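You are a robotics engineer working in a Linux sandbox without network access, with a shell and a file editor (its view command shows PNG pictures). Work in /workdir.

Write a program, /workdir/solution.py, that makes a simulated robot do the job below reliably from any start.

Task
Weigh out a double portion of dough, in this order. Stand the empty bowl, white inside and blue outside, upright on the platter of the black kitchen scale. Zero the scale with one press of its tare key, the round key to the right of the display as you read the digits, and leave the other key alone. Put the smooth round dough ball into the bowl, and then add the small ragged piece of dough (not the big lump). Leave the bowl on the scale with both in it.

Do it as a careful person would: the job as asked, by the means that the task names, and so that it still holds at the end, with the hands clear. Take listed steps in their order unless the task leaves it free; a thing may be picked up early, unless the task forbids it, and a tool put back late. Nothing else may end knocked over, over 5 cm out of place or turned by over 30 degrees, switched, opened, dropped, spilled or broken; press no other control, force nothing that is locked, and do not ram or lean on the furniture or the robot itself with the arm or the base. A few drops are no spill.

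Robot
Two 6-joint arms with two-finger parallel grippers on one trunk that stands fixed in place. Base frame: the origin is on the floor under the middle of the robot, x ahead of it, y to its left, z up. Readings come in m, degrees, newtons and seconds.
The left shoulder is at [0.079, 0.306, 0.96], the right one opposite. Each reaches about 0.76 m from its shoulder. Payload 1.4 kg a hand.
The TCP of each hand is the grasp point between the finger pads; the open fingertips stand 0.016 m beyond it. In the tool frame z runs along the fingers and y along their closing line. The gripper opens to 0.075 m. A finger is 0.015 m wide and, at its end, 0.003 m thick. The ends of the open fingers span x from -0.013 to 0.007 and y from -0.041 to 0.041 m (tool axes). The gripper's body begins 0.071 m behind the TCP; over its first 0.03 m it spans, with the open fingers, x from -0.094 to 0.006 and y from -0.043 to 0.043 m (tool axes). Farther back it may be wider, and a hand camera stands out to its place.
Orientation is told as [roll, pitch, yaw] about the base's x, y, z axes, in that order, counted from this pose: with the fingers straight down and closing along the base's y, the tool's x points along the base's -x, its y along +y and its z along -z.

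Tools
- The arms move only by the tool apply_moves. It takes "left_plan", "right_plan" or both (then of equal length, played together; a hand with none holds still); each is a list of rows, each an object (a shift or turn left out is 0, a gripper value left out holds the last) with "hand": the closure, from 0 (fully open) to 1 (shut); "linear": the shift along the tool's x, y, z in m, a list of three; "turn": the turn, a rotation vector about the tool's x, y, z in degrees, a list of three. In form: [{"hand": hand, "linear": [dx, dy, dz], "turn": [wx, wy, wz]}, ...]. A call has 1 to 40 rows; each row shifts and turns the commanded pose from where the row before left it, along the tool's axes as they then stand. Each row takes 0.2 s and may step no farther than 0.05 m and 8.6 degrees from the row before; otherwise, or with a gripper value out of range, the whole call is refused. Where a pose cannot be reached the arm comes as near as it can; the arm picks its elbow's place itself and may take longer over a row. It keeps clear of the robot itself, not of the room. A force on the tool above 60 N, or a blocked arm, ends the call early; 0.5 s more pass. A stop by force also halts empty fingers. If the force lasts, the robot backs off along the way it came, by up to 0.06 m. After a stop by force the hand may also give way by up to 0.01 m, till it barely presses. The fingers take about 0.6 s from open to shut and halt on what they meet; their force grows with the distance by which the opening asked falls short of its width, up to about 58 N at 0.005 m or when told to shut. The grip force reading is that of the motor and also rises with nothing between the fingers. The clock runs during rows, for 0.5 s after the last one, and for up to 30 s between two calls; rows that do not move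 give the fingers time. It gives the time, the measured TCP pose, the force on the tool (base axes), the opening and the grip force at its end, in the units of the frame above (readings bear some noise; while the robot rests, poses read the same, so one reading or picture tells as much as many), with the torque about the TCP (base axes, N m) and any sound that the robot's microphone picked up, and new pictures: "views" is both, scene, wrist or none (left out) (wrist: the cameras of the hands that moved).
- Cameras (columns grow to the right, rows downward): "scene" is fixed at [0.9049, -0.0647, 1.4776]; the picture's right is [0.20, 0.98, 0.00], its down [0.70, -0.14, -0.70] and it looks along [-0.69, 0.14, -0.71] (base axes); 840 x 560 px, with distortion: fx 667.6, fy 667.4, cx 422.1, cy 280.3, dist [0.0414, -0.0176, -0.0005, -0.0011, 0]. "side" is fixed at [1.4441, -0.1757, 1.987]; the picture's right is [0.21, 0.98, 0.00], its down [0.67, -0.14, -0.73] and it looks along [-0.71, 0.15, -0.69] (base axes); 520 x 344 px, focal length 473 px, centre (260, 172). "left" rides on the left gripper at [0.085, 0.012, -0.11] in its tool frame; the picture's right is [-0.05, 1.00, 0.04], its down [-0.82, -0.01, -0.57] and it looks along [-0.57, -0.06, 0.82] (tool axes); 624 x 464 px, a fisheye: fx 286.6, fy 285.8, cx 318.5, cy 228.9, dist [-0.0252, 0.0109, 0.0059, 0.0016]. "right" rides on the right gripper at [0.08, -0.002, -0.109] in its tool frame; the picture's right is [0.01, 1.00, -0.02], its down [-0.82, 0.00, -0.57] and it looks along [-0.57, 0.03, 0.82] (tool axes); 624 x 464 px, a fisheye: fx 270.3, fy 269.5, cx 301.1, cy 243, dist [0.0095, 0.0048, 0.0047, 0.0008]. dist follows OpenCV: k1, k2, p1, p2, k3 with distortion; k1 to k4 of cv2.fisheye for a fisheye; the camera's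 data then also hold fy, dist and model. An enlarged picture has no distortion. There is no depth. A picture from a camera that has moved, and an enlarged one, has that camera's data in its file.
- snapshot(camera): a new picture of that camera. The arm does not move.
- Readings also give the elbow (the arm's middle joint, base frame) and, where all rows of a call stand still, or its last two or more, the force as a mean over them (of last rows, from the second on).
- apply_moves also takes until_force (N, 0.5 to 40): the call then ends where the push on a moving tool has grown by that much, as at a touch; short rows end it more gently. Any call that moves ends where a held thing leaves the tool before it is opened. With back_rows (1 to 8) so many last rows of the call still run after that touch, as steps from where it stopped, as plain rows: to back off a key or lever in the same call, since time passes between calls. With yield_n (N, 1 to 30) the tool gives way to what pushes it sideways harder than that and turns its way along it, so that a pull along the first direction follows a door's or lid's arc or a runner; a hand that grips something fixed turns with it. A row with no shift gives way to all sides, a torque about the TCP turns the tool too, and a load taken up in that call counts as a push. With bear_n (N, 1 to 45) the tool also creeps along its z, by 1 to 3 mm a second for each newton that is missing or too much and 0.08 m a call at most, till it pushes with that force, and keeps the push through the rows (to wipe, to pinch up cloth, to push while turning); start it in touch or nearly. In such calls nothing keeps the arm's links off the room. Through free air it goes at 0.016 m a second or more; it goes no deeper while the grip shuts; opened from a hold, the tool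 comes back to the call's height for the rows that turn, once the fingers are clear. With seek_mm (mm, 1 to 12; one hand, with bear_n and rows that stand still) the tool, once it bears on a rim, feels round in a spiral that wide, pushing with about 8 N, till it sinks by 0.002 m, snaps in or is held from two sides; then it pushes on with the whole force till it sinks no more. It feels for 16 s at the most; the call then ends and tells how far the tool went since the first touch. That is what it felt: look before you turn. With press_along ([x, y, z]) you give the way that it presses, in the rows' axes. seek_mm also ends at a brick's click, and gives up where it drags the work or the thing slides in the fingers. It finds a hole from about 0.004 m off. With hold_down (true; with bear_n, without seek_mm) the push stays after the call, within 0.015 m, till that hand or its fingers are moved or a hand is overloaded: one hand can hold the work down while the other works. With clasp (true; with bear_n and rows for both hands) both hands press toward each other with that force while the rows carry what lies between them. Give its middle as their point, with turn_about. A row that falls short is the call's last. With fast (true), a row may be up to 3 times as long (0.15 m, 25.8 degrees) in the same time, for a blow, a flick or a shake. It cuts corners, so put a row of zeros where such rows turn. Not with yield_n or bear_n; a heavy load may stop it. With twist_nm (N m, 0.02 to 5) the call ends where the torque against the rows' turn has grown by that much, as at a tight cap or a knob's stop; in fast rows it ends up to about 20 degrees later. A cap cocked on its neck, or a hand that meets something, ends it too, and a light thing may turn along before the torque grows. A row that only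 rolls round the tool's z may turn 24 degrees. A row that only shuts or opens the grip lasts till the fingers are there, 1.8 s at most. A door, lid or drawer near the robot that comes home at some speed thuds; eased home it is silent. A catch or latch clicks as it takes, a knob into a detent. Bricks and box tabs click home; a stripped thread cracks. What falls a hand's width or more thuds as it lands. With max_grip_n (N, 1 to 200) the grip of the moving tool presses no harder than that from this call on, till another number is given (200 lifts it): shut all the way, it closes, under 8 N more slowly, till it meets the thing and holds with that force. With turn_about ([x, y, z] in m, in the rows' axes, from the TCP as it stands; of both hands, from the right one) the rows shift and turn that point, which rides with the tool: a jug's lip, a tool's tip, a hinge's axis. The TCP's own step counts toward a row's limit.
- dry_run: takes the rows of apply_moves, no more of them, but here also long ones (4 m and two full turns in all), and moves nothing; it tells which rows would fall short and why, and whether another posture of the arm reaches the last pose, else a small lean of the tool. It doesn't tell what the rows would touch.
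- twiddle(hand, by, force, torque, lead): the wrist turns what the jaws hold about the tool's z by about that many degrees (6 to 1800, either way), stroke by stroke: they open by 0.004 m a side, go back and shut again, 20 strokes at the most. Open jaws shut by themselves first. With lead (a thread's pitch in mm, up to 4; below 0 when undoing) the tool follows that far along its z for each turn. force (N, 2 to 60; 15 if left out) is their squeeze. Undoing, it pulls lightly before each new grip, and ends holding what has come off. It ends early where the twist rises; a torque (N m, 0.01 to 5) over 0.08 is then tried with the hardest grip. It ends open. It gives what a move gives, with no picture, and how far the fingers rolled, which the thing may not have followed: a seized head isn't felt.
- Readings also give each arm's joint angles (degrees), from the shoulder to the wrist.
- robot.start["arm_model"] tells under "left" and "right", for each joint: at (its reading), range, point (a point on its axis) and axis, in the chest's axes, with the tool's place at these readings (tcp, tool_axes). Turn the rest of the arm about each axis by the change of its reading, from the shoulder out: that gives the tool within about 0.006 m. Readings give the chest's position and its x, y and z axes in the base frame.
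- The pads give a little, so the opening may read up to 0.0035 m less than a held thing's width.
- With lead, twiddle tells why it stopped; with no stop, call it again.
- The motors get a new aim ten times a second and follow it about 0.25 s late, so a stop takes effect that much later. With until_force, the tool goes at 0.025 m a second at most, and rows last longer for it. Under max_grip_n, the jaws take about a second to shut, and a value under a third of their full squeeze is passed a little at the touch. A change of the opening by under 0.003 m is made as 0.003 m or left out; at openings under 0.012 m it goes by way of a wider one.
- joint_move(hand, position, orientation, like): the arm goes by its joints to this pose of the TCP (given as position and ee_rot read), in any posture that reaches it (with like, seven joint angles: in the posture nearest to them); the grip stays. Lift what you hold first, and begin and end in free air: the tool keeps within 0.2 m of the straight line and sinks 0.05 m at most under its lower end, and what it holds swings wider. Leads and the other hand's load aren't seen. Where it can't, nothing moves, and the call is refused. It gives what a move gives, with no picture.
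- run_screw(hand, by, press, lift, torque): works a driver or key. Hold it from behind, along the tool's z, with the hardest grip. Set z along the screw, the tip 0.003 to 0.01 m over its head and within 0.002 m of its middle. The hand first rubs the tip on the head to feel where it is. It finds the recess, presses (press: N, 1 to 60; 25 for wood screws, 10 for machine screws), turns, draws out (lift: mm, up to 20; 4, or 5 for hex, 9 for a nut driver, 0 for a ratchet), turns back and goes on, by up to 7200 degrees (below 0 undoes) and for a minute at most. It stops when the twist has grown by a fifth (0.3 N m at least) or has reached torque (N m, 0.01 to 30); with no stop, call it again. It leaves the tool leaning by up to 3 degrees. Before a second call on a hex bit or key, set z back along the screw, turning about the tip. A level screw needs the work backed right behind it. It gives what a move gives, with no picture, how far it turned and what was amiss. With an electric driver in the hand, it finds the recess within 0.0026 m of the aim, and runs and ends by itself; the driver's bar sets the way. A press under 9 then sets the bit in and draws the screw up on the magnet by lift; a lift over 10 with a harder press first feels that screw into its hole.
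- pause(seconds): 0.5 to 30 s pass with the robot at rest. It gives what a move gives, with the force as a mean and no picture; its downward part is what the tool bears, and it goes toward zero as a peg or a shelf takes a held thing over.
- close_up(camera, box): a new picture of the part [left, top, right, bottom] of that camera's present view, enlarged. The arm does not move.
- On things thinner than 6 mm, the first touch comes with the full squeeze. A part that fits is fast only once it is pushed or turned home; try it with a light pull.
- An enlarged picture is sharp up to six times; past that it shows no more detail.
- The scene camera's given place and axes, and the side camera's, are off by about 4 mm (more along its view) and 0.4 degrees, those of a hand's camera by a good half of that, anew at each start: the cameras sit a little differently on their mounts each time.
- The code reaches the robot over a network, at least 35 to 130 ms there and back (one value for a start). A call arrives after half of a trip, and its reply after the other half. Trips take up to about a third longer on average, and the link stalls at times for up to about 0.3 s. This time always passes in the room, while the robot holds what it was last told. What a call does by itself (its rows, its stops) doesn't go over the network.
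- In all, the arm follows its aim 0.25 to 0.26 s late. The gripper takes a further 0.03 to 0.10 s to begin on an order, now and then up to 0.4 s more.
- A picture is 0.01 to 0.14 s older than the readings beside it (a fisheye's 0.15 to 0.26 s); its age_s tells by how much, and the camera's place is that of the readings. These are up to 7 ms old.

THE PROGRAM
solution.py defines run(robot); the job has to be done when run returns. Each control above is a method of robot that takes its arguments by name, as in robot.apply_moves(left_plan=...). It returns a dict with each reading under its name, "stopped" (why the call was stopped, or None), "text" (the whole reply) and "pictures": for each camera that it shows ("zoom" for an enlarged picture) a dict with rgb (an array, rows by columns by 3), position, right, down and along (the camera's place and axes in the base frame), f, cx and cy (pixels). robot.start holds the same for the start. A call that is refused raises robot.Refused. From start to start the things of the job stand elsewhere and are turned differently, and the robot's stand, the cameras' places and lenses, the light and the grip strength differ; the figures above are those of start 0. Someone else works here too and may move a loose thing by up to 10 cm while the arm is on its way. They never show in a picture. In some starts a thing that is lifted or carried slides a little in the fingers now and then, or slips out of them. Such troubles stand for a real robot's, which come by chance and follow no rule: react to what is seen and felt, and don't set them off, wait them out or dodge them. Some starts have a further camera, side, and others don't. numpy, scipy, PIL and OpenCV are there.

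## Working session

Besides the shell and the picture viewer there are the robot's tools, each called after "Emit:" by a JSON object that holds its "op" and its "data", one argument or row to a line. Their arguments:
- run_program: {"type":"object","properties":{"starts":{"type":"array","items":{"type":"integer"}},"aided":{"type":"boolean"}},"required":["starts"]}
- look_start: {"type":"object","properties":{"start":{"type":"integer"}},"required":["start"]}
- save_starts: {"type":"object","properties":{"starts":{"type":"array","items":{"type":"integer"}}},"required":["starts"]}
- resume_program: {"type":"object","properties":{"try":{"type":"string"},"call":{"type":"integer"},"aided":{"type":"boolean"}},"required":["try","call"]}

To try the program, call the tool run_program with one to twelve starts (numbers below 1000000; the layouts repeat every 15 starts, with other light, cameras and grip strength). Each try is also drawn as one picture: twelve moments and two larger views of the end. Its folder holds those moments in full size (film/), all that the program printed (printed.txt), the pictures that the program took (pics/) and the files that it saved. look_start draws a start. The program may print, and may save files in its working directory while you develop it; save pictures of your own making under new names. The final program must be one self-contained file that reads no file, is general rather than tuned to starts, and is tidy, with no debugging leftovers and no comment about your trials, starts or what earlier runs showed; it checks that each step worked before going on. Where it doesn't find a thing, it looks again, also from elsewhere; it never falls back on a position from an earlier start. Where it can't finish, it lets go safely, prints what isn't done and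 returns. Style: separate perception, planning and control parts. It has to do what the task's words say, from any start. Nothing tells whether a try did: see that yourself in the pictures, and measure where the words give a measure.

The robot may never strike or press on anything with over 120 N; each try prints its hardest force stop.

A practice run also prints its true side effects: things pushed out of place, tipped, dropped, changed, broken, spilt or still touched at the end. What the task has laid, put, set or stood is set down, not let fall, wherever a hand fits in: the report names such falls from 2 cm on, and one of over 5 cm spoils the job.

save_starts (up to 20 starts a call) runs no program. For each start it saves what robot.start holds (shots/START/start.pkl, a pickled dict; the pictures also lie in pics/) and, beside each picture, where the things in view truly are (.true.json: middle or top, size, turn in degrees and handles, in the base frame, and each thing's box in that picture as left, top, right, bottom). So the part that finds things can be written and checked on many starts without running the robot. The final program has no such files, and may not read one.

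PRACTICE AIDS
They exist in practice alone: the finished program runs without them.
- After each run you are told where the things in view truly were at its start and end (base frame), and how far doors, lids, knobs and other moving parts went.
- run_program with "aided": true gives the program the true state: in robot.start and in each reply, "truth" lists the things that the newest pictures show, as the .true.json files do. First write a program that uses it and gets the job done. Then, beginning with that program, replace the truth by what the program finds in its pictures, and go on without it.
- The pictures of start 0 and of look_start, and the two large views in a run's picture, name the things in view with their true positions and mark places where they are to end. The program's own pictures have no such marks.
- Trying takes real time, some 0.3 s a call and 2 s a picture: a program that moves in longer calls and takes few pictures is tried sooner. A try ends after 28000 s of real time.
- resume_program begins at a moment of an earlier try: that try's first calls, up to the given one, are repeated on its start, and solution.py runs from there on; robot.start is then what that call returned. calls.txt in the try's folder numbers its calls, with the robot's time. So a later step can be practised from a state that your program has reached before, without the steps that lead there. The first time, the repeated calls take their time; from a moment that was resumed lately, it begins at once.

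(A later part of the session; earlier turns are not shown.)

```bash
cd /workdir/dev/parts; cat 30_things.py 35_display.py
```

```text
@dataclass
class Bowl:
    rim: np.ndarray  # the middle of the rim
    axis: np.ndarray
    radius: float
    score: float = 0.0

    @property
    def foot(self):
        return self.rim - BOWL_HEIGHT * self.axis


@dataclass
class Scale:
    display: np.ndarray  # the middle of the display, at the keys' height
    angle: float  # the heading in which the digits are read, from left to right
    score: float = 0.0
    keys_seen: tuple = (False, False)  # whether the other key and the tare key were plainly seen

    def point(self, right, back, up=0.0):
        return self.display + rot(2, self.angle) @ [right, back, up]

    @property
    def tare_key(self):
        return self.point(KEY_SIDE, 0)

    @property
    def platter(self):
        return self.point(0, DISPLAY_TO_PLATTER, PLATTER_HEIGHT - KEY_HEIGHT)

    @property
    def shape(self):
        return np.array([self.point(*corner, up) for corner in scale_outline()[0] for up in (0.0, -0.015)])


@dataclass
class Dough:
    kind: str  # "ball" or "piece"
    middle: np.ndarray
    angle: float  # the heading of its length
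    length: float
    width: float
    score: float = 0.0

    @property
    def foot(self):
        return self.middle - (BALL_RADIUS if self.kind == "ball" else PIECE_HEIGHT / 2) * UP

    @property
    def grip_point(self):
        return self.foot + BALL_RADIUS * UP

    def extent(self, way):
        """How wide it is along a direction."""
        along = way @ heading(self.angle)
        return np.sqrt(self.width ** 2 + (self.length ** 2 - self.width ** 2) * along ** 2)


def edge_field(level, seen, sigma, floor):
    """Gradient directions, near unit length where the gradient is well above floor."""
    gy, gx = np.gradient(blur(level, sigma))
    scale = cv2.erode(seen.astype(np.uint8), disc(2)) / (np.hypot(gx, gy) + floor)
    return np.dstack([gx * scale, gy * scale]).astype(np.float32)


def ring_score(field, radius):
    """For each pixel, how much of a circle round it is the edge of something brighter inside (at most 1)."""
    t = np.arange(-int(radius) - 2, int(radius) + 3)
    x, y = np.meshgrid(t, t)
    r = np.hypot(x, y) + 1e-9
    band = np.maximum(0, 1 - np.abs(r - radius))
    return -sum(cv2.filter2D(field[..., k], -1, (band * c / r / band.sum()).astype(np.float32),
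                             borderType=cv2.BORDER_CONSTANT) for k, c in enumerate((x, y)))


def peaks(score, apart, floor, most):
    """Row and column of the highest local maxima."""
    score = score.astype(np.float32)
    found = np.argwhere((score >= cv2.dilate(score, np.ones((2 * apart + 1,) * 2))) & (score > floor))
    return sorted(map(tuple, found), key=lambda at: -score[at])[:most]


def circle_points(middle, axis, radius, count):
    """Points of a circle, and their outward directions."""
    u = unit(np.cross([0, 1, 0], axis))
    a = np.arange(count)[:, None] * 2 * np.pi / count
    outward = np.cos(a) * u + np.sin(a) * np.cross(axis, u)
    return middle + radius * outward, outward


def whiteness(rgb):
    return np.log(rgb.min(-1) + 20)


def fit_rim(view, bowl, held=False):
    """Fits the rim's circle to the edge of the white inside: a standing bowl's place and size, a held one's pose."""
    def model(x):
        if held:
            return Bowl(bowl.rim + x[:3], unit(bowl.axis + np.r_[x[3:], 0] / bowl.radius), bowl.radius)
        return Bowl(bowl.rim + np.r_[x[:2], 0], UP, bowl.radius + x[2])

    def misses(x, rays):
        b = model(x)
        hits = view.p + rays * ((b.rim - view.p) @ b.axis / (rays @ b.axis))[:, None]
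        return norm(hits - b.rim) - b.radius

    x = np.zeros(5 if held else 3)
    for reach in (0.016, 0.008, 0.004) if held else (0.008, 0.004):
        b = model(x)
        ring, outward = circle_points(b.rim, b.axis, b.radius, 120)
        strip = ring[:, None] + np.arange(-reach - 0.002, reach + 0.0021, 0.0005)[:, None] * outward[:, None]
        rgb, seen = view.sample(strip)
        fall = -np.gradient(blur(np.exp(whiteness(rgb)), 1.0), axis=1)[:, 4:-4]
        rows = np.flatnonzero(seen.all(1) & (fall.max(1) > 1.5))
        if len(rows) < 25:
            return None
        rays = unit(strip[rows, fall[rows].argmax(1) + 4] - view.p)
        x = least_squares(lambda x: np.r_[misses(x, rays), 0.1 * x], x, loss="cauchy", f_scale=0.0007,
                          x_scale=0.001).x
    b = model(x)
    b.score = (np.abs(misses(x, rays)) < 0.0015).sum() / max(seen.all(1).sum(), 60)
    return b


def fit_held_rim(view, bowl, pinch):
    """The pose of a held bowl, which may have slid and drooped about the pinch."""
    fits = []
    for droop, slide in itertools.product(np.radians([0, 12, 24]), (0.0, 0.01)):
        sway = turn(droop * unit(np.cross(UP, bowl.rim - pinch)))
        guess = Bowl(pinch + sway @ (bowl.rim - pinch) - slide * UP, sway @ bowl.axis, bowl.radius)
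        for _ in range(2):
            guess = fit_rim(view, guess, held=True) or guess
        fits.append(guess)
    return max(fits, key=lambda fit: fit.score - 2 * norm(fit.rim - bowl.rim))


def blueness(view, bowl):
    """How much bluer than the inside the bowl's outside is on the side toward the camera."""
    toward = np.arctan2(*(view.p - bowl.rim)[1::-1])
    outward = heading(toward + np.linspace(-1.2, 1.2, 25))[:, None]
    depth = np.linspace(0.001, 0.02, 12)[:, None]
    wall, seen = view.sample(bowl.rim + outward * (bowl.radius + 0.001 - 0.2 * depth) - depth * UP)
    inside = view.sample(bowl.rim - outward * 3 * depth)[0]
    tint = [np.log((rgb[..., 2] + 8) / (rgb[..., 0] + 8)) for rgb in (wall, inside)]
    return np.median(tint[0].max(1)[seen.any(1)]) - np.median(tint[1]) if seen.any() else 0.0


def find_bowl(view, stand_z, near, reach):
    """The upright bowl whose foot is at the height stand_z, within reach of near."""
    step = 0.003
    grid = level_grid([*near[:2], stand_z + BOWL_HEIGHT], reach + 0.09, step)
    rgb, seen = view.sample(grid)
    field = edge_field(whiteness(rgb), seen, 1.0, 0.04)
    score = np.max([ring_score(field, size * BOWL_RADIUS / step) for size in (0.95, 1.0, 1.05)], 0)
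    score[norm((grid - near)[..., :2]) > reach] = 0
    for at in peaks(score, 8, 0.2, 4):
        bowl = fit_rim(view, Bowl(grid[at], UP, BOWL_RADIUS))
        if bowl and bowl.score > 0.6 and abs(bowl.radius / BOWL_RADIUS - 1) < 0.1:
            from_above = unit(view.p - bowl.rim)[2] > 0.85 or norm((view.p - bowl.rim)[:2]) < 0.15
            if from_above or blueness(view, bowl) > 0.15:
                return bowl
    return None


def scale_outline():
    """Points of the scale's rounded outline, measured from its display, and their outward directions."""
    a = np.arange(56) * 2 * np.pi / 56
    c = np.stack([np.cos(a), np.sin(a)], -1)
    c /= (c ** 4).sum(-1, keepdims=True) ** 0.25
    return c * SCALE_HALF + [0, DISPLAY_TO_MIDDLE], unit(c ** 3 / SCALE_HALF)


def find_scale(view, table_z, near, reach):
    """The scale whose display is within reach of near: lit digits between two keys, at one end of a dark body."""
    step = 0.002
    grid = level_grid([*near[:2], table_z + KEY_HEIGHT], reach + 0.22, step)
    rgb, seen = view.sample(grid)
    if not seen.any():
        return None
    level = np.log(rgb.mean(-1) + 15)
    strokes = blur(cv2.morphologyEx(level, cv2.MORPH_TOPHAT, disc(3)) * seen, 3.5)
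    strokes[norm((grid - near)[..., :2]) > reach] = 0
    keys = cv2.dilate(ring_score(edge_field(level, seen, 0.8, 0.08), KEY_RADIUS / step), np.ones((3, 3)))
    field = edge_field(level, seen, 2.0, 0.04)
    pale = blur(seen & (level > np.percentile(level[seen], 70) - 0.35), 2.0)
    outline, outward = scale_outline()
    body = np.concatenate([outline[::4] - depth * outward[::4] for depth in (0.015, 0.045)])
    angles = np.radians(np.arange(0, 360, 3))
    turns = rot(2, angles)[:, :2, :2].transpose(0, 2, 1)
    nudges = np.array(list(itertools.product(range(-4, 5), repeat=2)))
    best = None
    for peak in peaks(strokes, 8, 0.1, 10):
        cells = np.array(peak) + nudges

        def values(image, offsets):
            at = cells[:, None, None] + np.rint(offsets @ turns / step).astype(int)[..., ::-1]
            return image[at[..., 0], at[..., 1]]

        score = ((values(field, outline) * (outward @ turns)).sum(-1).mean(-1)
                 + values(keys, np.array([[-KEY_SIDE, 0], [KEY_SIDE, 0]])).mean(-1)
                 + np.minimum(values(strokes, np.zeros((1, 2)))[..., 0], 0.5) - values(pale, body).mean(-1))
        i, k = np.unravel_index(score.argmax(), score.shape)
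        if score[i, k] > (best.score if best else 0.75):
            best = Scale(grid[tuple(cells[i])], angles[k], score[i, k])
    if not best:
        return None
    scale = fit_keys(view, best)
    support = outline_support(view, scale)
    return scale if (support > 0.68 and all(scale.keys_seen)) or (support > 0.9 and scale.score > 1.5) else None


def confirm_scale(view, known):
    """The scale, if it still stands where it was."""
    scale = fit_keys(view, known)
    return scale if outline_support(view, scale) > (0.88, 0.7, 0.4)[sum(scale.keys_seen)] else None


def outline_support(view, scale):
    """The share of the scale's visible outline that has the dark body inside it and the table outside."""
    outline, outward = scale_outline()
    points = np.pad(outline + np.array([-0.007, 0.009, 0.009])[:, None, None] * outward, ((0, 0), (0, 0), (0, 1)))
    points[2, :, 2] = -KEY_HEIGHT
    rgb, seen = view.sample(scale.display + points @ rot(2, scale.angle).T)
    inner, *outer = (np.log(rgb + 10) @ [2, 0, -1])[:, seen.all(0)]
    return (np.max(outer, 0) > inner + 0.25).sum() / max(len(inner), 10)


def fit_keys(view, scale):
    """Sets the scale's place by the round edges of its two keys."""
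    step = 0.0004
    found, scores = [], []
    for side in (-KEY_SIDE, KEY_SIDE):
        grid = level_grid(scale.point(side, 0), 0.02, step)
        rgb, seen = view.sample(grid)
        field = edge_field(np.log(rgb.mean(-1) + 60), seen, 1.5, 0.008)
        score = np.max([ring_score(field, size * KEY_RADIUS / step) for size in (0.9, 1.0, 1.1)], 0)
        score[norm(grid - scale.point(side, 0)) > 0.008] = 0
        scores.append(score.max())
        found.append(grid.reshape(-1, 3)[score.argmax()])
    plain = [score > 0.55 for score in scores]
    if all(plain) and abs(norm(found[1] - found[0]) - 2 * KEY_SIDE) > 0.006:
        plain[np.argmin(scores)] = False
    angle, display = scale.angle, scale.display
    if all(plain):
        angle = np.arctan2(*(found[1] - found[0])[1::-1])
    if plain[1]:
        display = found[1] - KEY_SIDE * heading(angle)
    elif plain[0]:
        display = found[0] + KEY_SIDE * heading(angle)
    return Scale(display, angle, scale.score, tuple(plain))


def facing_grid(view, middle, half, step):
    """A square of points round middle, at right angles to the line of sight."""
    along = unit(middle - view.p)
    right = unit(np.cross(view.R[:, 1], along))
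    return middle + level_grid([0, 0, 0], half, step) @ np.array([right, np.cross(along, right), along])


def trace_outline(inside, edges, middle):
    """The closed line round middle that takes in the inside (0 to 1) and keeps to edges; and how well it does."""
    radii, count = np.arange(8, 72), 64
    ways = heading(np.arange(count) * 2 * np.pi / count)[:, :2]
    inside, edges = (cv2.remap(image, (middle + radii[:, None] * ways[:, None]).astype(np.float32), None,
                               cv2.INTER_LINEAR, borderMode=cv2.BORDER_REPLICATE) for image in (inside, edges))
    edges = np.abs((edges * ways[:, None]).sum(-1))
    gain = 0.5 * np.cumsum(inside - 0.5, axis=1) + edges
    bend = 0.05 * (radii[:, None] - radii) ** 2
    total, back = np.zeros(len(radii)), []
    for k in range(3 * count):
        back.append((total - bend).argmax(1))
        total = (total - bend).max(1) + gain[k % count]
    path = [total.argmax()]
    for links in back[:0:-1]:
        path.append(links[path[-1]])
    path = path[::-1][count:2 * count]
    return middle + radii[path, None] * ways, edges[np.arange(count), path].mean()


def outline_moments(outline):
    """The middle and the covariance of the area within an outline."""
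    origin = outline.mean(0)
    m = cv2.moments((outline - origin).astype(np.float32))
    return (origin + np.array([m["m10"], m["m01"]]) / m["m00"],
            np.array([[m["mu20"], m["mu11"]], [m["mu11"], m["mu02"]]]) / m["m00"])


def dough_cues(rgb):
    """Brightness and tint (green against red), each in units of how much the table's wood varies.

    Dough is brighter than wood in the same light; its tint is mostly higher even in shade."""
    colour = np.log(rgb + 20)
    return np.stack([colour[..., 1] / 0.08, (colour[..., 1] - colour[..., 0]) / 0.01], -1)


def dough_spots(view, table_z, near, reach):
    """Places where something of a portion's size stands out from all round it."""
    grid = level_grid([*near[:2], table_z + 0.011], reach, 0.005)
    view = copy.copy(view)
    view.rgb = blur(view.rgb, 1.8)
    rgb, seen = view.sample(grid)
    along = unit(grid - view.p)
    right = unit(np.cross(view.R[:, 1], along))
    down = np.cross(along, right)
    ring, counts = map(np.array, zip(*(view.sample(grid + 0.03 * (np.cos(a) * right + np.sin(a) * down))
                                       for a in np.radians(range(0, 360, 30)))))
    rises = (dough_cues(rgb) - dough_cues(ring)) * counts[..., None]
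    mean, square = ((rises ** k).sum(0) / (counts.sum(0)[..., None] + 0.01) for k in (1, 2))
    score = (np.maximum(mean, 0) / np.sqrt(np.abs(square - mean ** 2) + 1)).sum(-1)
    score *= seen & (counts.sum(0) > 3) & (norm((grid - near)[..., :2]) < reach) & (grid[..., 0] > 0)
    if view.fisheye:
        score *= (along[..., 2] < -0.4) & (norm(grid - view.p) < 0.45)
    return [grid[at] for at in peaks(blur(score, 1.0), 5, 0.6, 7)]


def is_wood(view, spot, ground):
    """Whether a colour has the hue of the table round this spot."""
    rgb, seen = view.sample(level_grid(spot, 0.18, 0.006))
    rgb = rgb[seen]
    wood = np.median(rgb[rgb[:, 1] >= 0.6 * np.percentile(rgb[:, 1], 80)], 0)
    return np.abs(np.diff(np.log((ground + 20) / (wood + 20)))).max() < 0.1


def examine_dough(view, spot, table_z):
    """The smooth ball or the ragged piece, if one of them lies at this spot."""
    step = 0.0005
    grid = facing_grid(view, spot, 0.044, step)
    rgb, seen = view.sample(grid)
    out = norm(grid - spot)
    around, core = seen & (np.abs(out - 0.033) < 0.005), seen & (out < 0.008)
    if around.sum() < 2000 or core.sum() < 300 or not is_wood(view, spot, np.median(rgb[around], 0)):
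        return None
    level = np.log(rgb[..., 1] + 20)
    creases = cv2.morphologyEx(blur(level, 1.2), cv2.MORPH_BLACKHAT, disc(6))
    cues = dough_cues(rgb)
    cues = blur((cues - np.median(cues[around], 0)) * seen[..., None], 2.5)
    rise = np.maximum(np.median(cues[core], 0), 0.1)
    weights = rise ** 2 / (cues[around].var(0) + cues[core].var(0) + 1)
    inside = np.clip(cues / rise, -0.2, 1.2) @ (weights / weights.sum())
    edges = edge_field(level, seen, 1.5, 0.012)
    middle = np.full(2, len(grid) // 2, float)
    for _ in range(2):
        outline, sharpness = trace_outline(inside, edges, middle)
        middle = outline_moments(outline)[0]
    mask = cv2.fillPoly(np.zeros(level.shape, np.uint8), [outline.astype(np.int32)], 1)
    size = np.sqrt(mask.sum() / np.pi) * step

    radii = BALL_RADIUS * np.linspace(0.88, 1.2, 9)
    field = edge_field(level + 0.03 * cues[..., 1], seen, 1.5, 0.012)
    rings = np.array([ring_score(field, radius / step) for radius in radii]) * (out < 0.012)
    k, i, j = np.unravel_index(rings.argmax(), rings.shape)
    out = norm(grid - grid[i, j]) / radii[k]
    roundness = rings.max() / max(seen[np.abs(out - 1) < 0.15].mean(), 0.75)
    if roundness > (0.68 if size < 0.0165 else 0.8) and creases[out < 0.7].mean() < 0.004:
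        return Dough("ball", view.at_height(grid[i, j], table_z + BALL_RADIUS), 0.0, 2 * radii[k], 2 * radii[k],
                     1 + roundness)

    inner, beside = cv2.erode(mask, disc(6)) > 0, cv2.dilate(mask, disc(18)) > cv2.dilate(mask, disc(6))
    score = sharpness - (inside[beside] > 0.5).mean()
    if not (0.0105 < size < 0.022 and score > 0.59 and seen[beside].mean() > 0.65 and weights.sum() > 4
            and np.median(level[beside]) > np.log(np.percentile(view.rgb[::8, ::8, 1], 80) + 20) - 0.85):
        return None
    ragged = creases[inner].mean() > 0.005 and size > (0.0135 if view.fisheye else 0.012)
    if not ragged and size > 0.016:
        return None
    edge = grid[0, 0] + outline @ np.array([grid[0, 1] - grid[0, 0], grid[1, 0] - grid[0, 0]])
    height = table_z + (PIECE_HEIGHT / 2 if ragged else BALL_RADIUS)
    middle, spread = outline_moments(view.at_height(edge, height)[:, :2])
    smear = (spot - view.p)[:2] / (spot - view.p)[2] * PIECE_HEIGHT / 4
    variances, axes = np.linalg.eigh(spread - np.outer(smear, smear))
    width, length = np.clip(4 * np.sqrt(np.abs(variances)), 0.02, 0.055)
    return Dough("piece" if ragged else "ball", np.r_[middle, height], np.arctan2(*axes[::-1, 1]), length, width, score)


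def find_portions(view, table_z, near, reach):
    """The portions of dough within reach of near, the plainest first. A truly round ball scores over 1."""
    spots = [np.r_[near[:2], table_z + 0.011], *dough_spots(view, table_z, near, reach)]
    return sorted(filter(None, (examine_dough(view, spot, table_z) for spot in spots)), key=lambda d: -d.score)


def read_display(view, scale):
    """The lit strokes as an upright picture with values from 0 to 1, or None where they aren't plainly seen."""
    right, back = np.meshgrid(np.arange(-0.033, 0.033, DISPLAY_STEP), np.arange(0.011, -0.011, -DISPLAY_STEP))
    rgb, seen = view.sample(scale.display + np.stack([right, back, np.zeros_like(right)], -1) @ rot(2, scale.angle).T)
    strokes = cv2.morphologyEx(blur(rgb.mean(-1), 0.8), cv2.MORPH_TOPHAT, disc(8))
    lit = np.percentile(strokes, 98)
    return np.minimum(strokes / lit, 1) if seen.mean() > 0.95 and lit > 25 else None


def shows_one_digit(reading):
    columns = np.sort(reading[5:-5], 0)[-5]
    return np.ptp(np.flatnonzero(columns > 0.55 * columns.max())) * DISPLAY_STEP < 0.037


def reading_change(first, second):
    """How much two readings differ, at the digit where they differ most (0 to 1)."""
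    first, second = blur(first, 1.5), blur(second, 1.5)[8:-8, 8:-8]
    column, row = cv2.minMaxLoc(cv2.matchTemplate(first, second, cv2.TM_SQDIFF))[2]
    first = first[row:row + second.shape[0], column:column + second.shape[1]]
    return blur(np.abs(first - second), 1.5).max()


def bowl_contents(view, bowl):
    """Points, 1 mm apart, of what lies in the bowl and is yellower than its inside."""
    grid = level_grid(bowl.foot + (BOWL_FLOOR + BALL_RADIUS) * UP, 0.06, 0.001)
    rgb, seen = view.sample(grid)
    seen &= norm(view.at_height(grid, bowl.rim[2]) - bowl.rim) < bowl.radius - 0.007
    seen &= norm((grid - bowl.rim)[..., :2]) < 0.055
    if not seen.any():
        return grid[seen]
    colour = np.log(blur(rgb, 1.5) + 8)
    yellow = colour[..., :2].mean(-1) - colour[..., 2]
    yellow = np.where(seen, np.maximum(yellow, np.percentile(yellow[seen], 35)), np.float32(9))
    dough = seen & (cv2.morphologyEx(yellow, cv2.MORPH_TOPHAT, disc(19)) > 0.035)
    return grid[cv2.morphologyEx(dough.astype(np.uint8), cv2.MORPH_OPEN, disc(2)) > 0]
```

```bash
cd /workdir/dev/parts; cat 40_kin.py 50_plan.py
```

```text
# ---------------------------------------------------------------- the arms' model

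class Kinematics:
    """One arm as its motors read it: a turning shoulder, three parallel joints, a wrist pitch and a roll."""

    SHOULDER, UPPER, FORE, LAST, BEND = 0.02, 0.264, 0.25224, 0.074, np.radians(13.76)
    WRIST_TO_TCP = np.array([0.044, 0.0, 0.1663])

    def __init__(self, side):
        self.base = np.array([0.06, 0.3 * side, 0.9601])
        self.low = np.radians([-148, -88, 25, -88, -88, -118])
        self.high = np.radians([148, 118, 175, 88, 88, 118])

    def forward(self, q):
        upper = q[..., 1]
        fore, last = upper + q[..., 2] - self.BEND, upper + q[..., 2] + q[..., 3]
        out = self.SHOULDER + self.UPPER * np.sin(upper) + self.FORE * np.sin(fore) + self.LAST * np.sin(last)
        up = self.UPPER * np.cos(upper) + self.FORE * np.cos(fore) + self.LAST * np.cos(last)
        R = rot(2, q[..., 0]) @ rot(1, last) @ rot(0, q[..., 4]) @ rot(2, q[..., 5])
        return self.base + out[..., None] * heading(q[..., 0]) + up[..., None] * UP + R @ self.WRIST_TO_TCP, R

    def inverse(self, p, R):
        """The joint angles for a pose; one out of reach gives angles beyond the limits."""
        wrist = p - R @ self.WRIST_TO_TCP - self.base
        pan = np.arctan2(wrist[..., 1], wrist[..., 0])
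        M = rot(2, -pan) @ R
        last = np.arctan2(M[..., 0, 2], M[..., 2, 2]) % (2 * np.pi)
        out = norm(wrist[..., :2]) - self.SHOULDER - self.LAST * np.sin(last)
        up = wrist[..., 2] - self.LAST * np.cos(last)
        fold = np.arccos(np.clip((out ** 2 + up ** 2 - self.UPPER ** 2 - self.FORE ** 2)
                                 / (2 * self.UPPER * self.FORE), -1, 1))
        upper = np.arctan2(out, up) - np.arctan2(self.FORE * np.sin(fold), self.UPPER + self.FORE * np.cos(fold))
        elbow = fold + self.BEND
        return np.stack([pan, upper, elbow, last - upper - elbow, -np.arcsin(np.clip(M[..., 1, 2], -1, 1)),
                         np.arctan2(M[..., 1, 0], M[..., 1, 1])], -1)

    def margin(self, q):
        return np.minimum(q - self.low, self.high - q).min(-1)


class ArmModel:
    """Where the hand truly is at given readings: offsets of the joints and of the base, fitted to its sightings."""

    SPREAD = np.array([0.01] + [0.05] * 5 + [0.005] * 3 + [0.005] * 3)
    PLAY = np.array([0.002] * 3 + [0.007] * 3)

    def __init__(self, side):
        self.kinematics = Kinematics(side)
        self.offsets = np.zeros(12)
        self.sightings = []

    def pose(self, q, offsets=None):
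        offsets = self.offsets if offsets is None else offsets
        p, R = self.kinematics.forward(q + offsets[:6])
        base, lean = self.kinematics.base, turn(offsets[9:])
        return (p - base) @ lean.T + base + offsets[6:9], lean @ R

    def joints(self, p, R):
        base, lean = self.kinematics.base, turn(self.offsets[9:])
        return self.kinematics.inverse((p - base - self.offsets[6:9]) @ lean + base, lean.T @ R) - self.offsets[:6]

    def margin(self, q):
        return np.minimum(self.kinematics.margin(q), self.kinematics.margin(q + self.offsets[:6]))

    def learn(self, q, p, R, covariance):
        """Takes in that the hand was seen at p, R. The newest sighting counts most, as the joints have play."""
        self.sightings.append((q, p, R, covariance))
        qs, ps, Rs, covariances = map(np.array, zip(*self.sightings[-12:]))
        age = np.arange(len(qs))[::-1, None, None]
        weights = np.linalg.inv(np.linalg.cholesky(covariances + (0.03 + age) * np.diag(self.PLAY ** 2)))

        def misses(offsets):
            p, R = self.pose(qs, offsets)
            miss = np.c_[p - ps, turn_of(R @ Rs.transpose(0, 2, 1))]
            return np.r_[(weights @ miss[..., None]).ravel(), offsets / self.SPREAD]

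        self.offsets = least_squares(misses, self.offsets, x_scale=self.SPREAD).x


# ---------------------------------------------------------------- planning

class Trouble(Exception):
    """A step that didn't work out."""


class NoRoom(Trouble):
    """A pose that the hand can't get to."""


class NotFound(Trouble):
    """A thing that no camera sees from anywhere."""


class Slipped(Trouble):
    """A held thing was felt to move in the fingers or to leave them."""


@dataclass
class Room:
    """What is known of the things on the table."""
    table_z: float
    scale: Scale = None
    bowl: Bowl = None
    ball: Dough = None
    piece: Dough = None

    def distances(self, points):
        """The distances from points to each thing that is known."""
        found = []
        if self.scale:
            local = (points - self.scale.point(0, DISPLAY_TO_MIDDLE)) @ rot(2, self.scale.angle)
            aside = box_distance(np.abs(local[..., :2]) - SCALE_HALF + 0.035) - 0.035
            found.append(box_distance(np.stack([aside, local[..., 2]], -1)))
            found.append(norm(points - self.scale.point(-KEY_SIDE, 0)) - KEY_RADIUS - 0.004)
        if self.bowl:
            out, up = norm((points - self.bowl.rim)[..., :2]), points[..., 2] - self.bowl.rim[2]
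            found.append(np.where(up > 0, np.hypot(out - self.bowl.radius + 0.001, up),
                                  np.abs(np.hypot(out, up - 0.01) - self.bowl.radius)) - 0.003)
        for dough in filter(None, (self.ball, self.piece)):
            local = (points - dough.middle) @ rot(2, dough.angle)
            half = np.array([dough.length / 2, dough.width / 2, norm(dough.middle - dough.foot) + 0.001])
            found.append(norm(local) * (1 - 1 / (norm(local / half) + 1e-9)))
        return found


def search_spots(near):
    """A grid of places over the space that the hands reach, the nearest first."""
    grid = np.stack(combinations([0.12, 0.3, 0.48], np.linspace(-0.5, 0.5, 6)), -1)
    return grid[np.argsort(norm(grid - near))]


def beam_distance(points):
    return box_distance(np.maximum(BEAM_LOW - points, points - BEAM_HIGH))


def post_distance(points, foot, radius):
    """The distance to an upright post that rises from foot."""
    return box_distance(np.stack([norm((points - foot)[..., :2]) - radius, foot[2] - points[..., 2]], -1))


def hand_shape(gap, camera):
    """The hand as spheres in the tool frame: rows of x, y, z and radius."""
    rails = np.concatenate([line((x, -0.035, -0.079), (x, 0.035, -0.079), 0.009) for x in (-0.002, -0.086)])
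    housing = camera.p - 0.011 * camera.R[:, 2]
    cube = housing + np.array(list(itertools.product((-0.008, 0, 0.008), repeat=3))) @ camera.R.T
    parts = [(finger_points(gap, 0.01), 0.0), (rails, 0.008), (cube, 0.005),
             (line(housing, (-0.015, 0, housing[2]), 0.008), 0.006),
             (line((-0.044, 0, -0.1), (-0.044, 0, -0.19), 0.025), 0.031)]
    return np.concatenate([np.c_[points, np.full(len(points), radius)] for points, radius in parts])


def bowl_shape(bowl):
    """A bowl as spheres: rows of x, y, z and radius."""
    rings = [circle_points(bowl.rim - depth * bowl.axis, bowl.axis, size * bowl.radius, count)[0]
             for depth, size, count in ((0.0, 1.0, 28), (0.035, 0.82, 20), (BOWL_HEIGHT, 0.45, 10))]
    return np.pad(np.concatenate(rings), ((0, 0), (0, 1)))


def dough_shape(dough):
    """A portion of dough as spheres: rows of x, y, z and radius."""
    end = heading(dough.angle) * (dough.length - dough.width) / 1.5
    return np.c_[dough.middle + [-end, 0 * end, end], np.full(3, PIECE_HEIGHT / 2)]


def depth_in_pads(points):
    """How far points of the tool frame lie within the outline of the fingertips' pads."""
    return -box_distance(points[..., ::2] - [0.007, TIP_Z])


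def hand_turn(yaw, tilt, roll=0.0):
    """Orientations from degrees; a positive tilt swings the fingertips toward the hand's camera."""
    return rot(2, np.radians(yaw)) @ rot(1, np.radians(tilt)) @ rot(0, np.radians(roll)) @ FINGERS_DOWN


class Planner:
    """Poses and paths, as joint angles, for one hand with a given opening and load."""

    def __init__(self, model, camera, room, other_hand, gap, load=None):
        self.model, self.camera, self.room, self.other_hand, self.gap = model, camera, room, other_hand, gap
        self.shape = hand_shape(gap, camera)
        self.body = np.flatnonzero(self.shape[:, 2] < -0.04)
        self.guarded = self.shape[:, 3] + np.where(self.shape[:, 0] < 0.02, GUARD_MARGIN, GUARD_MARGIN / 3)
        self.laden = load is not None
        if self.laden:
            self.shape = np.r_[self.shape, load]

    def clearances(self, q):
        """How much room is left, in m: to the table, the robot, each thing and the joints' limits."""
        def placed(pose, count=None):
            return pose[0][..., None, :] + self.shape[:count, :3] @ np.swapaxes(pose[1], -1, -2)

        kinematics = self.model.kinematics
        p, R = self.model.pose(q)
        side_motor = p - R @ kinematics.WRIST_TO_TCP + R @ rot(2, -q[..., 5]) @ [-0.06, 0, 0]
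        points = np.concatenate([placed((p, R)), side_motor[..., None, :]], -2)
        radii = np.r_[self.shape[:, 3], 0.042]
        on_robot = points - self.model.offsets[6:9]
        posts = np.min([post_distance(on_robot, np.array(foot), radius)
                        for foot, radius in (*ROBOT_POSTS, (self.other_hand, 0.1))], 0)
        height = points[..., 2] - self.room.table_z
        as_read = beam_distance(placed(kinematics.forward(q), len(self.guarded))) - self.guarded
        found = [(d - radii).min(-1) for d in (height, beam_distance(on_robot), posts, *self.room.distances(points))]
        found += [2 * as_read.min(-1), (height - radii)[..., self.body].min(-1), 0.15 * self.model.margin(q) - 0.004]
        return np.stack(found, -1)

    def strain(self, q):
        """A cost that grows as room runs out."""
        room = self.clearances(q)
        return (np.exp(-np.maximum(room, 0) / 0.009) + (room < 0) * (1 - 400 * room)).sum(-1)

    def best(self, poses, low, high, near, what):
        """The easiest posture of a family of poses, favouring those like near.

        poses maps arrays of parameters, each between low and high, to places, orientations and costs."""
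        random = np.random.default_rng(0)
        span = np.subtract(high, low)
        tried = low + span * random.random((6000, len(span)))
        for spread in (0.1, 0.08, 0.06, 0.04, 0.03, 0.02, 0.015, 0.008, 0.0):
            p, R, cost = poses(*tried.T)
            q = self.model.joints(p, R)
            margin = self.model.margin(q)
            cost = (cost + 0.02 * (q[:, 4:] ** 2).sum(-1) + 0.1 * norm(q - near)
                    + 2 * np.maximum(0.25 - margin, 0) + 60 * np.maximum(-margin, 0))
            likely = np.argsort(cost)[:1600]
            cost = cost[likely] + np.concatenate([self.strain(part) for part in np.array_split(q[likely], 8)])
            fittest = likely[np.argsort(cost)[:12]]
            varied = tried[fittest].repeat(16, 0) + spread * span * random.normal(size=(12 * 16, len(span)))
            tried = np.r_[tried[fittest], np.clip(varied, low, high)]
        if self.clearances(q[fittest[0]]).min() < 0 or cost.min() > 20:
            raise NoRoom(f"there is no room for the hand to {what}")
        return q[fittest[0]]

    def hidden(self, p, R, targets):
        """The share of these points that the camera doesn't have in plain view, for each pose."""
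        way = np.reshape(targets, (-1, 3)) - p[:, None]
        uv = self.camera.project(way @ R)
        framed = (np.abs(uv - self.camera.size / 2) < self.camera.size / 2 - 30).all(-1)
        column, row = np.moveaxis(np.where(framed[..., None], uv, 0).astype(int), -1, 0)
        eye = p + R @ self.camera.p
        sight = np.linspace(way + p[:, None], eye[:, None], 24)[2:]
        hiding = [beam_distance(sight) - 0.006] + Room(0.0, bowl=self.room.bowl).distances(sight)
        return 1 - (framed & (self.camera.free[row, column] > 0) & (np.min(hiding, (0, 1)) > 0.004)).mean(-1)

    def shifted(self, q, length, rises=(0, 15, 30, 45, 60, 75, 87)):
        """Postures with the hand shifted this far from q, in all directions that rise by so many degrees."""
        p, R = self.model.pose(q)
        yaw, rise = combinations(np.radians(range(0, 360, 30)), np.radians(rises))
        return self.model.joints(p + length * (heading(yaw) * np.cos(rise)[:, None] + np.sin(rise)[:, None] * UP), R)

    def roomiest(self, q, ends):
        """Of postures near q, the one with the most room on the way there; of equals, the higher one."""
        ways = unit(self.model.pose(ends)[0] - self.model.pose(q)[0])
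        cost = np.mean([self.strain(on_way) for on_way in np.linspace(q, ends, 4)[1:]], 0)
        return ends[np.argmin(cost - 0.15 * ways[:, 2] - 0.02 * ways[:, 0] + 0.1 * norm(ends - q))]

    def step_out(self, q, length):
        """The posture with the hand shifted this far from q, toward open space."""
        return self.roomiest(q, self.shifted(q, length))

    def clear(self, start, end):
        """Whether the straight way between two postures keeps its distance, the more so away from its ends."""
        length = norm(self.model.pose(end)[0] - self.model.pose(start)[0]) + 0.1 * np.abs(end - start)[3:].max()
        along = np.linspace(0, 1, int(length / 0.012) + 3)[:, None]
        room = self.clearances(start + along * (end - start))
        wanted = np.minimum(room[0] + 0.25 * length * along, room[-1] + 0.25 * length * (1 - along))
        wanted[:, -1] = room[:, -1]
        return bool((room > np.minimum(wanted, 0.028) - 0.004).all())

    def route(self, start, end):
        """Postures that lead from start to end; both ends work toward open space till they can be joined."""
        head, tail = [start], [end]
        pairs = [(0, 0)]
        wrist_turns = 0.1 * np.r_[np.eye(7, 6)[3:], -np.eye(6)[3:]]
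        for _ in range(24):
            for i, j in pairs:
                if self.clear(head[i], tail[j]):
                    return head[1:i + 1] + tail[j::-1]
            tips = np.array([head[-1], tail[-1]])
            cramped = np.exp(-self.clearances(tips) / 0.015).sum(-1) - 4 * self.model.pose(tips)[0][:, 2]
            side = head if cramped[0] - 0.05 * len(head) > cramped[1] - 0.05 * len(tail) else tail
            ends = self.shifted(side[-1], 0.03)
            if len(side) > 1:
                ends = (ends[:, None] + wrist_turns).reshape(-1, 6)
                new = norm(ends[:, None] - side).min(1) >= 0.9 * norm(ends - side[-1])
                ends = ends[new] if new.any() else ends
            side.append(self.roomiest(side[-1], ends))
            pairs = ([(len(head) - 1, j) for j in range(len(tail))] if side is head
                     else [(i, len(tail) - 1) for i in range(len(head))])
        raise Trouble("there is no clear way for the hand")

    def lookout(self, targets, near, distance, tried=()):
        """A posture in open space from which the camera sees the targets, away from the postures tried."""
        shunned = [p + R @ self.camera.p for p, R in map(self.model.pose, tried)]

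        def poses(bearing, rise, far, yaw, tilt):
            R = hand_turn(yaw, tilt)
            ways = heading(bearing) * np.cos(rise)[:, None] + np.sin(rise)[:, None] * UP
            eye = np.reshape(targets, (-1, 3)).mean(0) + distance * far[:, None] * ways
            p = eye - R @ self.camera.p
            return p, R, (0.5 * np.cos(rise) ** 2 + 0.3 * np.abs(far - 1) + 12 * self.hidden(p, R, targets)
                          + 30 * np.maximum(self.room.table_z + 0.09 - p[:, 2], 0)
                          + sum(2 * np.exp(-(norm(eye - other) / 0.09) ** 2) for other in shunned))

        return self.best(poses, [-np.pi, 0.4, 0.85, -180, -15], [np.pi, 1.55, 1.5, 180, 70], near, "look")

    def rim_pinch(self, bowl, near):
        """The posture with the bowl's wall between the fingers."""
        lean = turn_between(UP, bowl.axis)

        def poses(bearing, way_round, tilt):
            R = (lean @ rot(2, bearing) @ rot(1, PINCH_LEAN) @ rot(2, np.copysign(np.pi / 2, way_round))
                 @ rot(1, tilt) @ FINGERS_DOWN)
            wall = heading(bearing) * (bowl.radius - 0.002 - PINCH_DEPTH * np.tan(PINCH_LEAN)) - PINCH_DEPTH * UP
            return bowl.rim + wall @ lean.T - R @ [-0.005, 0, 0], R, 0.5 * tilt ** 2

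        toward_arm = np.arctan2(*(self.model.kinematics.base - bowl.rim)[1::-1])
        return self.best(poses, [toward_arm - 2, -1, -0.4], [toward_arm + 2, 1, 0.4], near, "take the bowl")

    def bowl_set_down(self, held, foot, near):
        """The posture in which the held bowl (given in the tool frame) stands upright with its foot there."""
        now = self.model.pose(near)[1]
        upright = turn_between(now @ held.axis, UP) @ now

        def poses(yaw):
            R = rot(2, yaw) @ upright
            return foot - R @ held.foot, R, 0.0

        return self.best(poses, [-np.pi], [np.pi], near, "set the bowl down")

    def key_press(self, above_key, near):
        """The posture with the shut fingers' lowest edge at this point."""
        def poses(yaw, tilt, roll):
            R = hand_turn(yaw, tilt, roll)
            edge = 0.001 - 0.004 * np.clip(tilt / 15, -1, 1)
            return above_key - edge[:, None] * R[..., 0] - TIP_Z * R[..., 2], R, 1.5 * (1 + R[:, 2, 2])

        return self.best(poses, [-180, -20, -30], [180, 42, 30], near, "press the key")

    def dough_grasp(self, dough, near):
        """The posture with the dough between the fingertips: across its width and well in, as far as there is room."""
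        def poses(yaw, tilt, roll, x, z):
            R = hand_turn(yaw, tilt, roll)
            grip = np.stack([x, 0 * x, z], -1)
            extent, depth = dough.extent(R[..., 1]), depth_in_pads(grip)
            cost = (40 * (extent - dough.width) + 30 * (extent > self.gap - 0.01) + 0.3 * (1 + R[:, 2, 2])
                    + 3 * R[:, 2, 1] ** 2 + 170 * np.hypot(x, z - DOUGH_GRIP_Z) + 400 * np.maximum(0.004 - depth, 0))
            return dough.grip_point - (R @ grip[..., None])[..., 0], R, cost

        return self.best(poses, [-180, -20, -25, -0.004, DOUGH_GRIP_Z], [180, 46, 25, 0.01, TIP_Z + 0.003], near,
                         f"take the dough {dough.kind}")

    def dough_set_down(self, held, floor, near):
        """The posture with the held point (tool frame) as low as it gets in the bowl, beside the floor's middle."""
        def poses(yaw, tilt, bearing, aside, above):
            R = hand_turn(yaw, tilt)
            place = floor + above[:, None] * UP + aside[:, None] * heading(bearing)
            return place - R @ held, R, 5 * aside + 200 * above

        return self.best(poses, [-180, -25, -np.pi, 0.01, 0.004], [180, 15, np.pi, 0.035, 0.025], near,
                         "set the dough down")
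```

```bash
cd /workdir/dev/parts; cat 60_arm.py
```

```text
# ---------------------------------------------------------------- control

@dataclass
class Load:
    """What a hand holds."""
    shape: np.ndarray  # spheres in the tool frame
    weight: float
    taken_at: np.ndarray  # the posture in which it was taken


class Arm:
    """Moves one soft arm and keeps track of where its hand truly is."""

    FRICTION = np.radians([0.2, 0.75, 0.35, 0.25, 0.35, 0.45])  # how far each joint trails its aim
    STIFFNESS = np.array([70, 70, 70, 15, 14, 8])  # N m for each radian
    TOLERANCE = np.radians([0.15, 0.15, 0.15, 0.25, 0.25, 0.6])

    def __init__(self, robot, name):
        self.robot, self.name = robot, name
        side = 1 if name == "left" else -1
        self.model = ArmModel(side)
        self.read(robot.start)
        self.home = np.radians([15 * side, 7, 98, 73, 0, 15 * side])  # high, and out of the other arm's way
        self.aim = None
        self.lead = np.array([-self.FRICTION, self.FRICTION])  # learnt for either way of turning
        self.mount, self.mount_score = np.zeros(3), 0.35
        self.camera = self.in_tool_frame(robot.start["pictures"][name])
        self.load = None

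    def read(self, reply):
        self.reply = reply
        self.as_read = (np.array(reply[f"{self.name}_position"], float),
                        Rotation.from_euler("xyz", reply[f"{self.name}_ee_rot"], degrees=True).as_matrix()
                        @ FINGERS_DOWN)
        self.q = self.model.kinematics.inverse(*self.as_read)
        self.gap, self.grip = reply[f"{self.name}_finger_gap"], reply[f"{self.name}_grip_force"]

    def send(self, rows, **options):
        self.read(self.robot.apply_moves(**{f"{self.name}_plan": rows}, **options))

    @property
    def pose(self):
        return self.model.pose(self.q)

    def in_tool_frame(self, picture):
        view, (p, R) = View(picture), self.as_read
        view.p, view.R = (view.p - p) @ R, R.T @ view.R
        if self.mount_score < 0.55 and self.gap > 0.035:
            mount, score = fit_mount(view, self.gap)
            if score > self.mount_score:
                self.mount, self.mount_score = mount, score
        view.p = view.p + self.mount
        return without_gripper(view, self.gap)

    def look(self, table, survey=False):
        """A new view of the hand's camera, at its true place; and whether the table's grain confirmed that place."""
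        self.send([{}], views="wrist")
        self.camera = self.in_tool_frame(self.reply["pictures"][self.name])
        p, R = self.pose
        expected = copy.copy(self.camera)
        expected.p, expected.R, expected.pivot = p + R @ self.camera.p, R @ self.camera.R, p
        for span in np.radians([2.5, 8] if self.model.sightings else [8]):
            view = copy.copy(expected)
            area, covariance = table.register(view, span, survey)
            true_R = view.R @ self.camera.R.T
            true_p = view.p - true_R @ self.camera.p
            if area > 0.22 * span and norm(true_p - p) < 0.012 + 0.15 * span:
                to_tcp = np.eye(6)
                to_tcp[:3, 3:] = np.cross(np.eye(3), true_p - view.p).T
                self.model.learn(self.q, true_p, true_R, to_tcp @ covariance @ to_tcp.T)
                return view, True
        return expected, False

    def relax(self):
        """Sets the arm's aim to where it stands."""
        self.aim = self.q
        with contextlib.suppress(self.robot.Refused):
            self.read(self.robot.joint_move(hand=self.name, position=self.reply[f"{self.name}_position"],
                                            orientation=self.reply[f"{self.name}_ee_rot"],
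                                            like=self.reply[f"{self.name}_joint angles"]))

    def rows_through(self, aims):
        p, R = self.model.kinematics.forward(np.asarray(aims))
        shifts = (np.diff(p, axis=0)[:, None] @ R[:-1])[:, 0]
        turns = np.degrees(turn_of(R[:-1].transpose(0, 2, 1) @ R[1:]))
        return [{"linear": s.tolist(), "turn": t.tolist()} for s, t in zip(shifts, turns)]

    def play(self, corners, paces):
        """Leads the aim through these postures at so many m a row, as far as the robot's own guard lets it go."""
        aims = [self.aim]
        for corner, pace in zip(corners, paces):
            count = 1
            while any(norm(row["linear"]) > pace or norm(row["turn"]) > 220 * pace
                      for row in self.rows_through(np.linspace(aims[-1], corner, count + 1))):
                count += 1
            aims += list(np.linspace(aims[-1], corner, count + 1)[1:])
        heavy = self.load and self.load.weight > 0
        most = 3 if heavy else 40  # in short calls, a load that slides is noticed at once
        for first in range(0, len(aims) - 1, most):
            rows = self.rows_through(aims[first:first + most + 1])
            short = re.search(r"short: rows? (\d+)", self.robot.dry_run(**{f"{self.name}_plan": rows})["text"])
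            rows = rows[:int(short[1]) - 1] if short else rows
            self.aim, gap = aims[first + len(rows)], self.gap
            self.send(rows or [{}])
            stopped = self.reply["stopped"]
            if stopped:
                self.relax()
                raise (Slipped if "held thing" in stopped else Trouble)(stopped)
            if heavy and abs(self.gap - gap) > 0.0015:
                raise Slipped("the load slid in the fingers")
            if short:
                break

    def sag(self, q):
        """How far the load pulls each joint from its aim."""
        if not self.load:
            return np.zeros(6)
        p, R = self.model.kinematics.forward(q + 1e-4 * np.eye(7, 6))
        heights = (p + R @ self.load.shape[:, :3].mean(0))[:, 2]
        return -self.load.weight * (heights[:6] - heights[6]) / 1e-4 / self.STIFFNESS

    def leading(self, start, end, aim):
        """The aims that just overcome friction and sag at the start and at the end of a move."""
        moving = np.abs(end - start) > self.TOLERANCE
        leads = self.lead - self.sag(end)
        lead = np.where(end > start, leads[1], leads[0])
        resting = np.clip(aim, *(end + leads))
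        return [np.where(moving, start + lead, resting), np.where(moving, end + lead, resting)]

    def follow(self, path, paces):
        if self.aim is None:
            self.relax()
        corners, aims = [self.q, *path], [self.aim]
        for start, end in zip(corners, path):
            aims += self.leading(start, end, aims[-1])
        self.play(aims[1:], [pace for pair in zip([0.012] * len(path), paces) for pace in pair])
        if norm(self.model.pose(path[-1])[0] - self.pose[0]) > 0.03:
            self.play([self.q - self.sag(self.q)], [0.012])
            raise Trouble(f"the {self.name} arm was held up on its way")
        lag = np.clip(self.aim + self.sag(self.q) - self.q, -3 * self.FRICTION, 3 * self.FRICTION)
        for k, way in enumerate((-1, 1)):
            moved = way * (corners[-1] - corners[-2]) > self.TOLERANCE
            band = np.clip(way * (lag - self.lead[1 - k]), self.FRICTION, 2.5 * self.FRICTION)
            self.lead[k, moved], self.lead[1 - k, moved] = lag[moved], (lag - way * band)[moved]

    def settle(self, q, within):
        """Works off what friction and sag leave of the way to q."""
        for _ in range(3):
            if norm(self.model.pose(q)[0] - self.pose[0]) > within:
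                self.follow([q], [0.01])

    def travel(self, planner, q, within=0.005):
        path = planner.route(self.q, q)
        lengths = norm(np.diff(self.model.pose(np.array([self.q, *path]))[0], axis=0))
        self.follow(path, np.clip(lengths / 4, 0.008, 0.02 if planner.laden else 0.03))
        self.settle(q, within)

    def shift(self, by):
        p, R = self.pose
        q = self.model.joints(p + by, R)
        self.follow([q], [0.008])
        self.settle(q, 0.006)

    def sink(self, depth, step):
        """Lowers the aim step by step; yields how far it lies below the hand once that has come to a stand."""
        start, (p, R) = self.q, self.pose
        way = self.model.joints(p - 0.01 * UP, R) - start
        aim = self.leading(start, start + way, self.aim)[0]
        for sunk in np.arange(step, depth, step):
            before = self.pose[0][2]
            self.play([aim + way * sunk / 0.01], [0.005])
            now = self.pose[0][2]
            yield now - (p[2] - sunk) if before - now < 0.4 * step else 0.0

    def set_gap(self, gap, force=200):
        self.send([{"hand": float(np.clip(1 - gap / FULL_GAP, 0, 1))}], max_grip_n=force)
        if force < 200:
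            self.send([{}, {}])

    def squeeze(self, gap):
        """Closes on something soft in small steps, to this opening or on till it is felt; gives whether it was."""
        self.set_gap(gap + 0.012)
        while self.gap > 0.012 and (self.gap > gap + 0.0015 or self.grip < DOUGH_GRIP_N):
            self.set_gap(self.gap - 0.0031)
        felt = self.grip >= DOUGH_GRIP_N
        self.set_gap(self.gap)  # dough doesn't spring back, so the fingers must not give up any overshoot
        return felt
```

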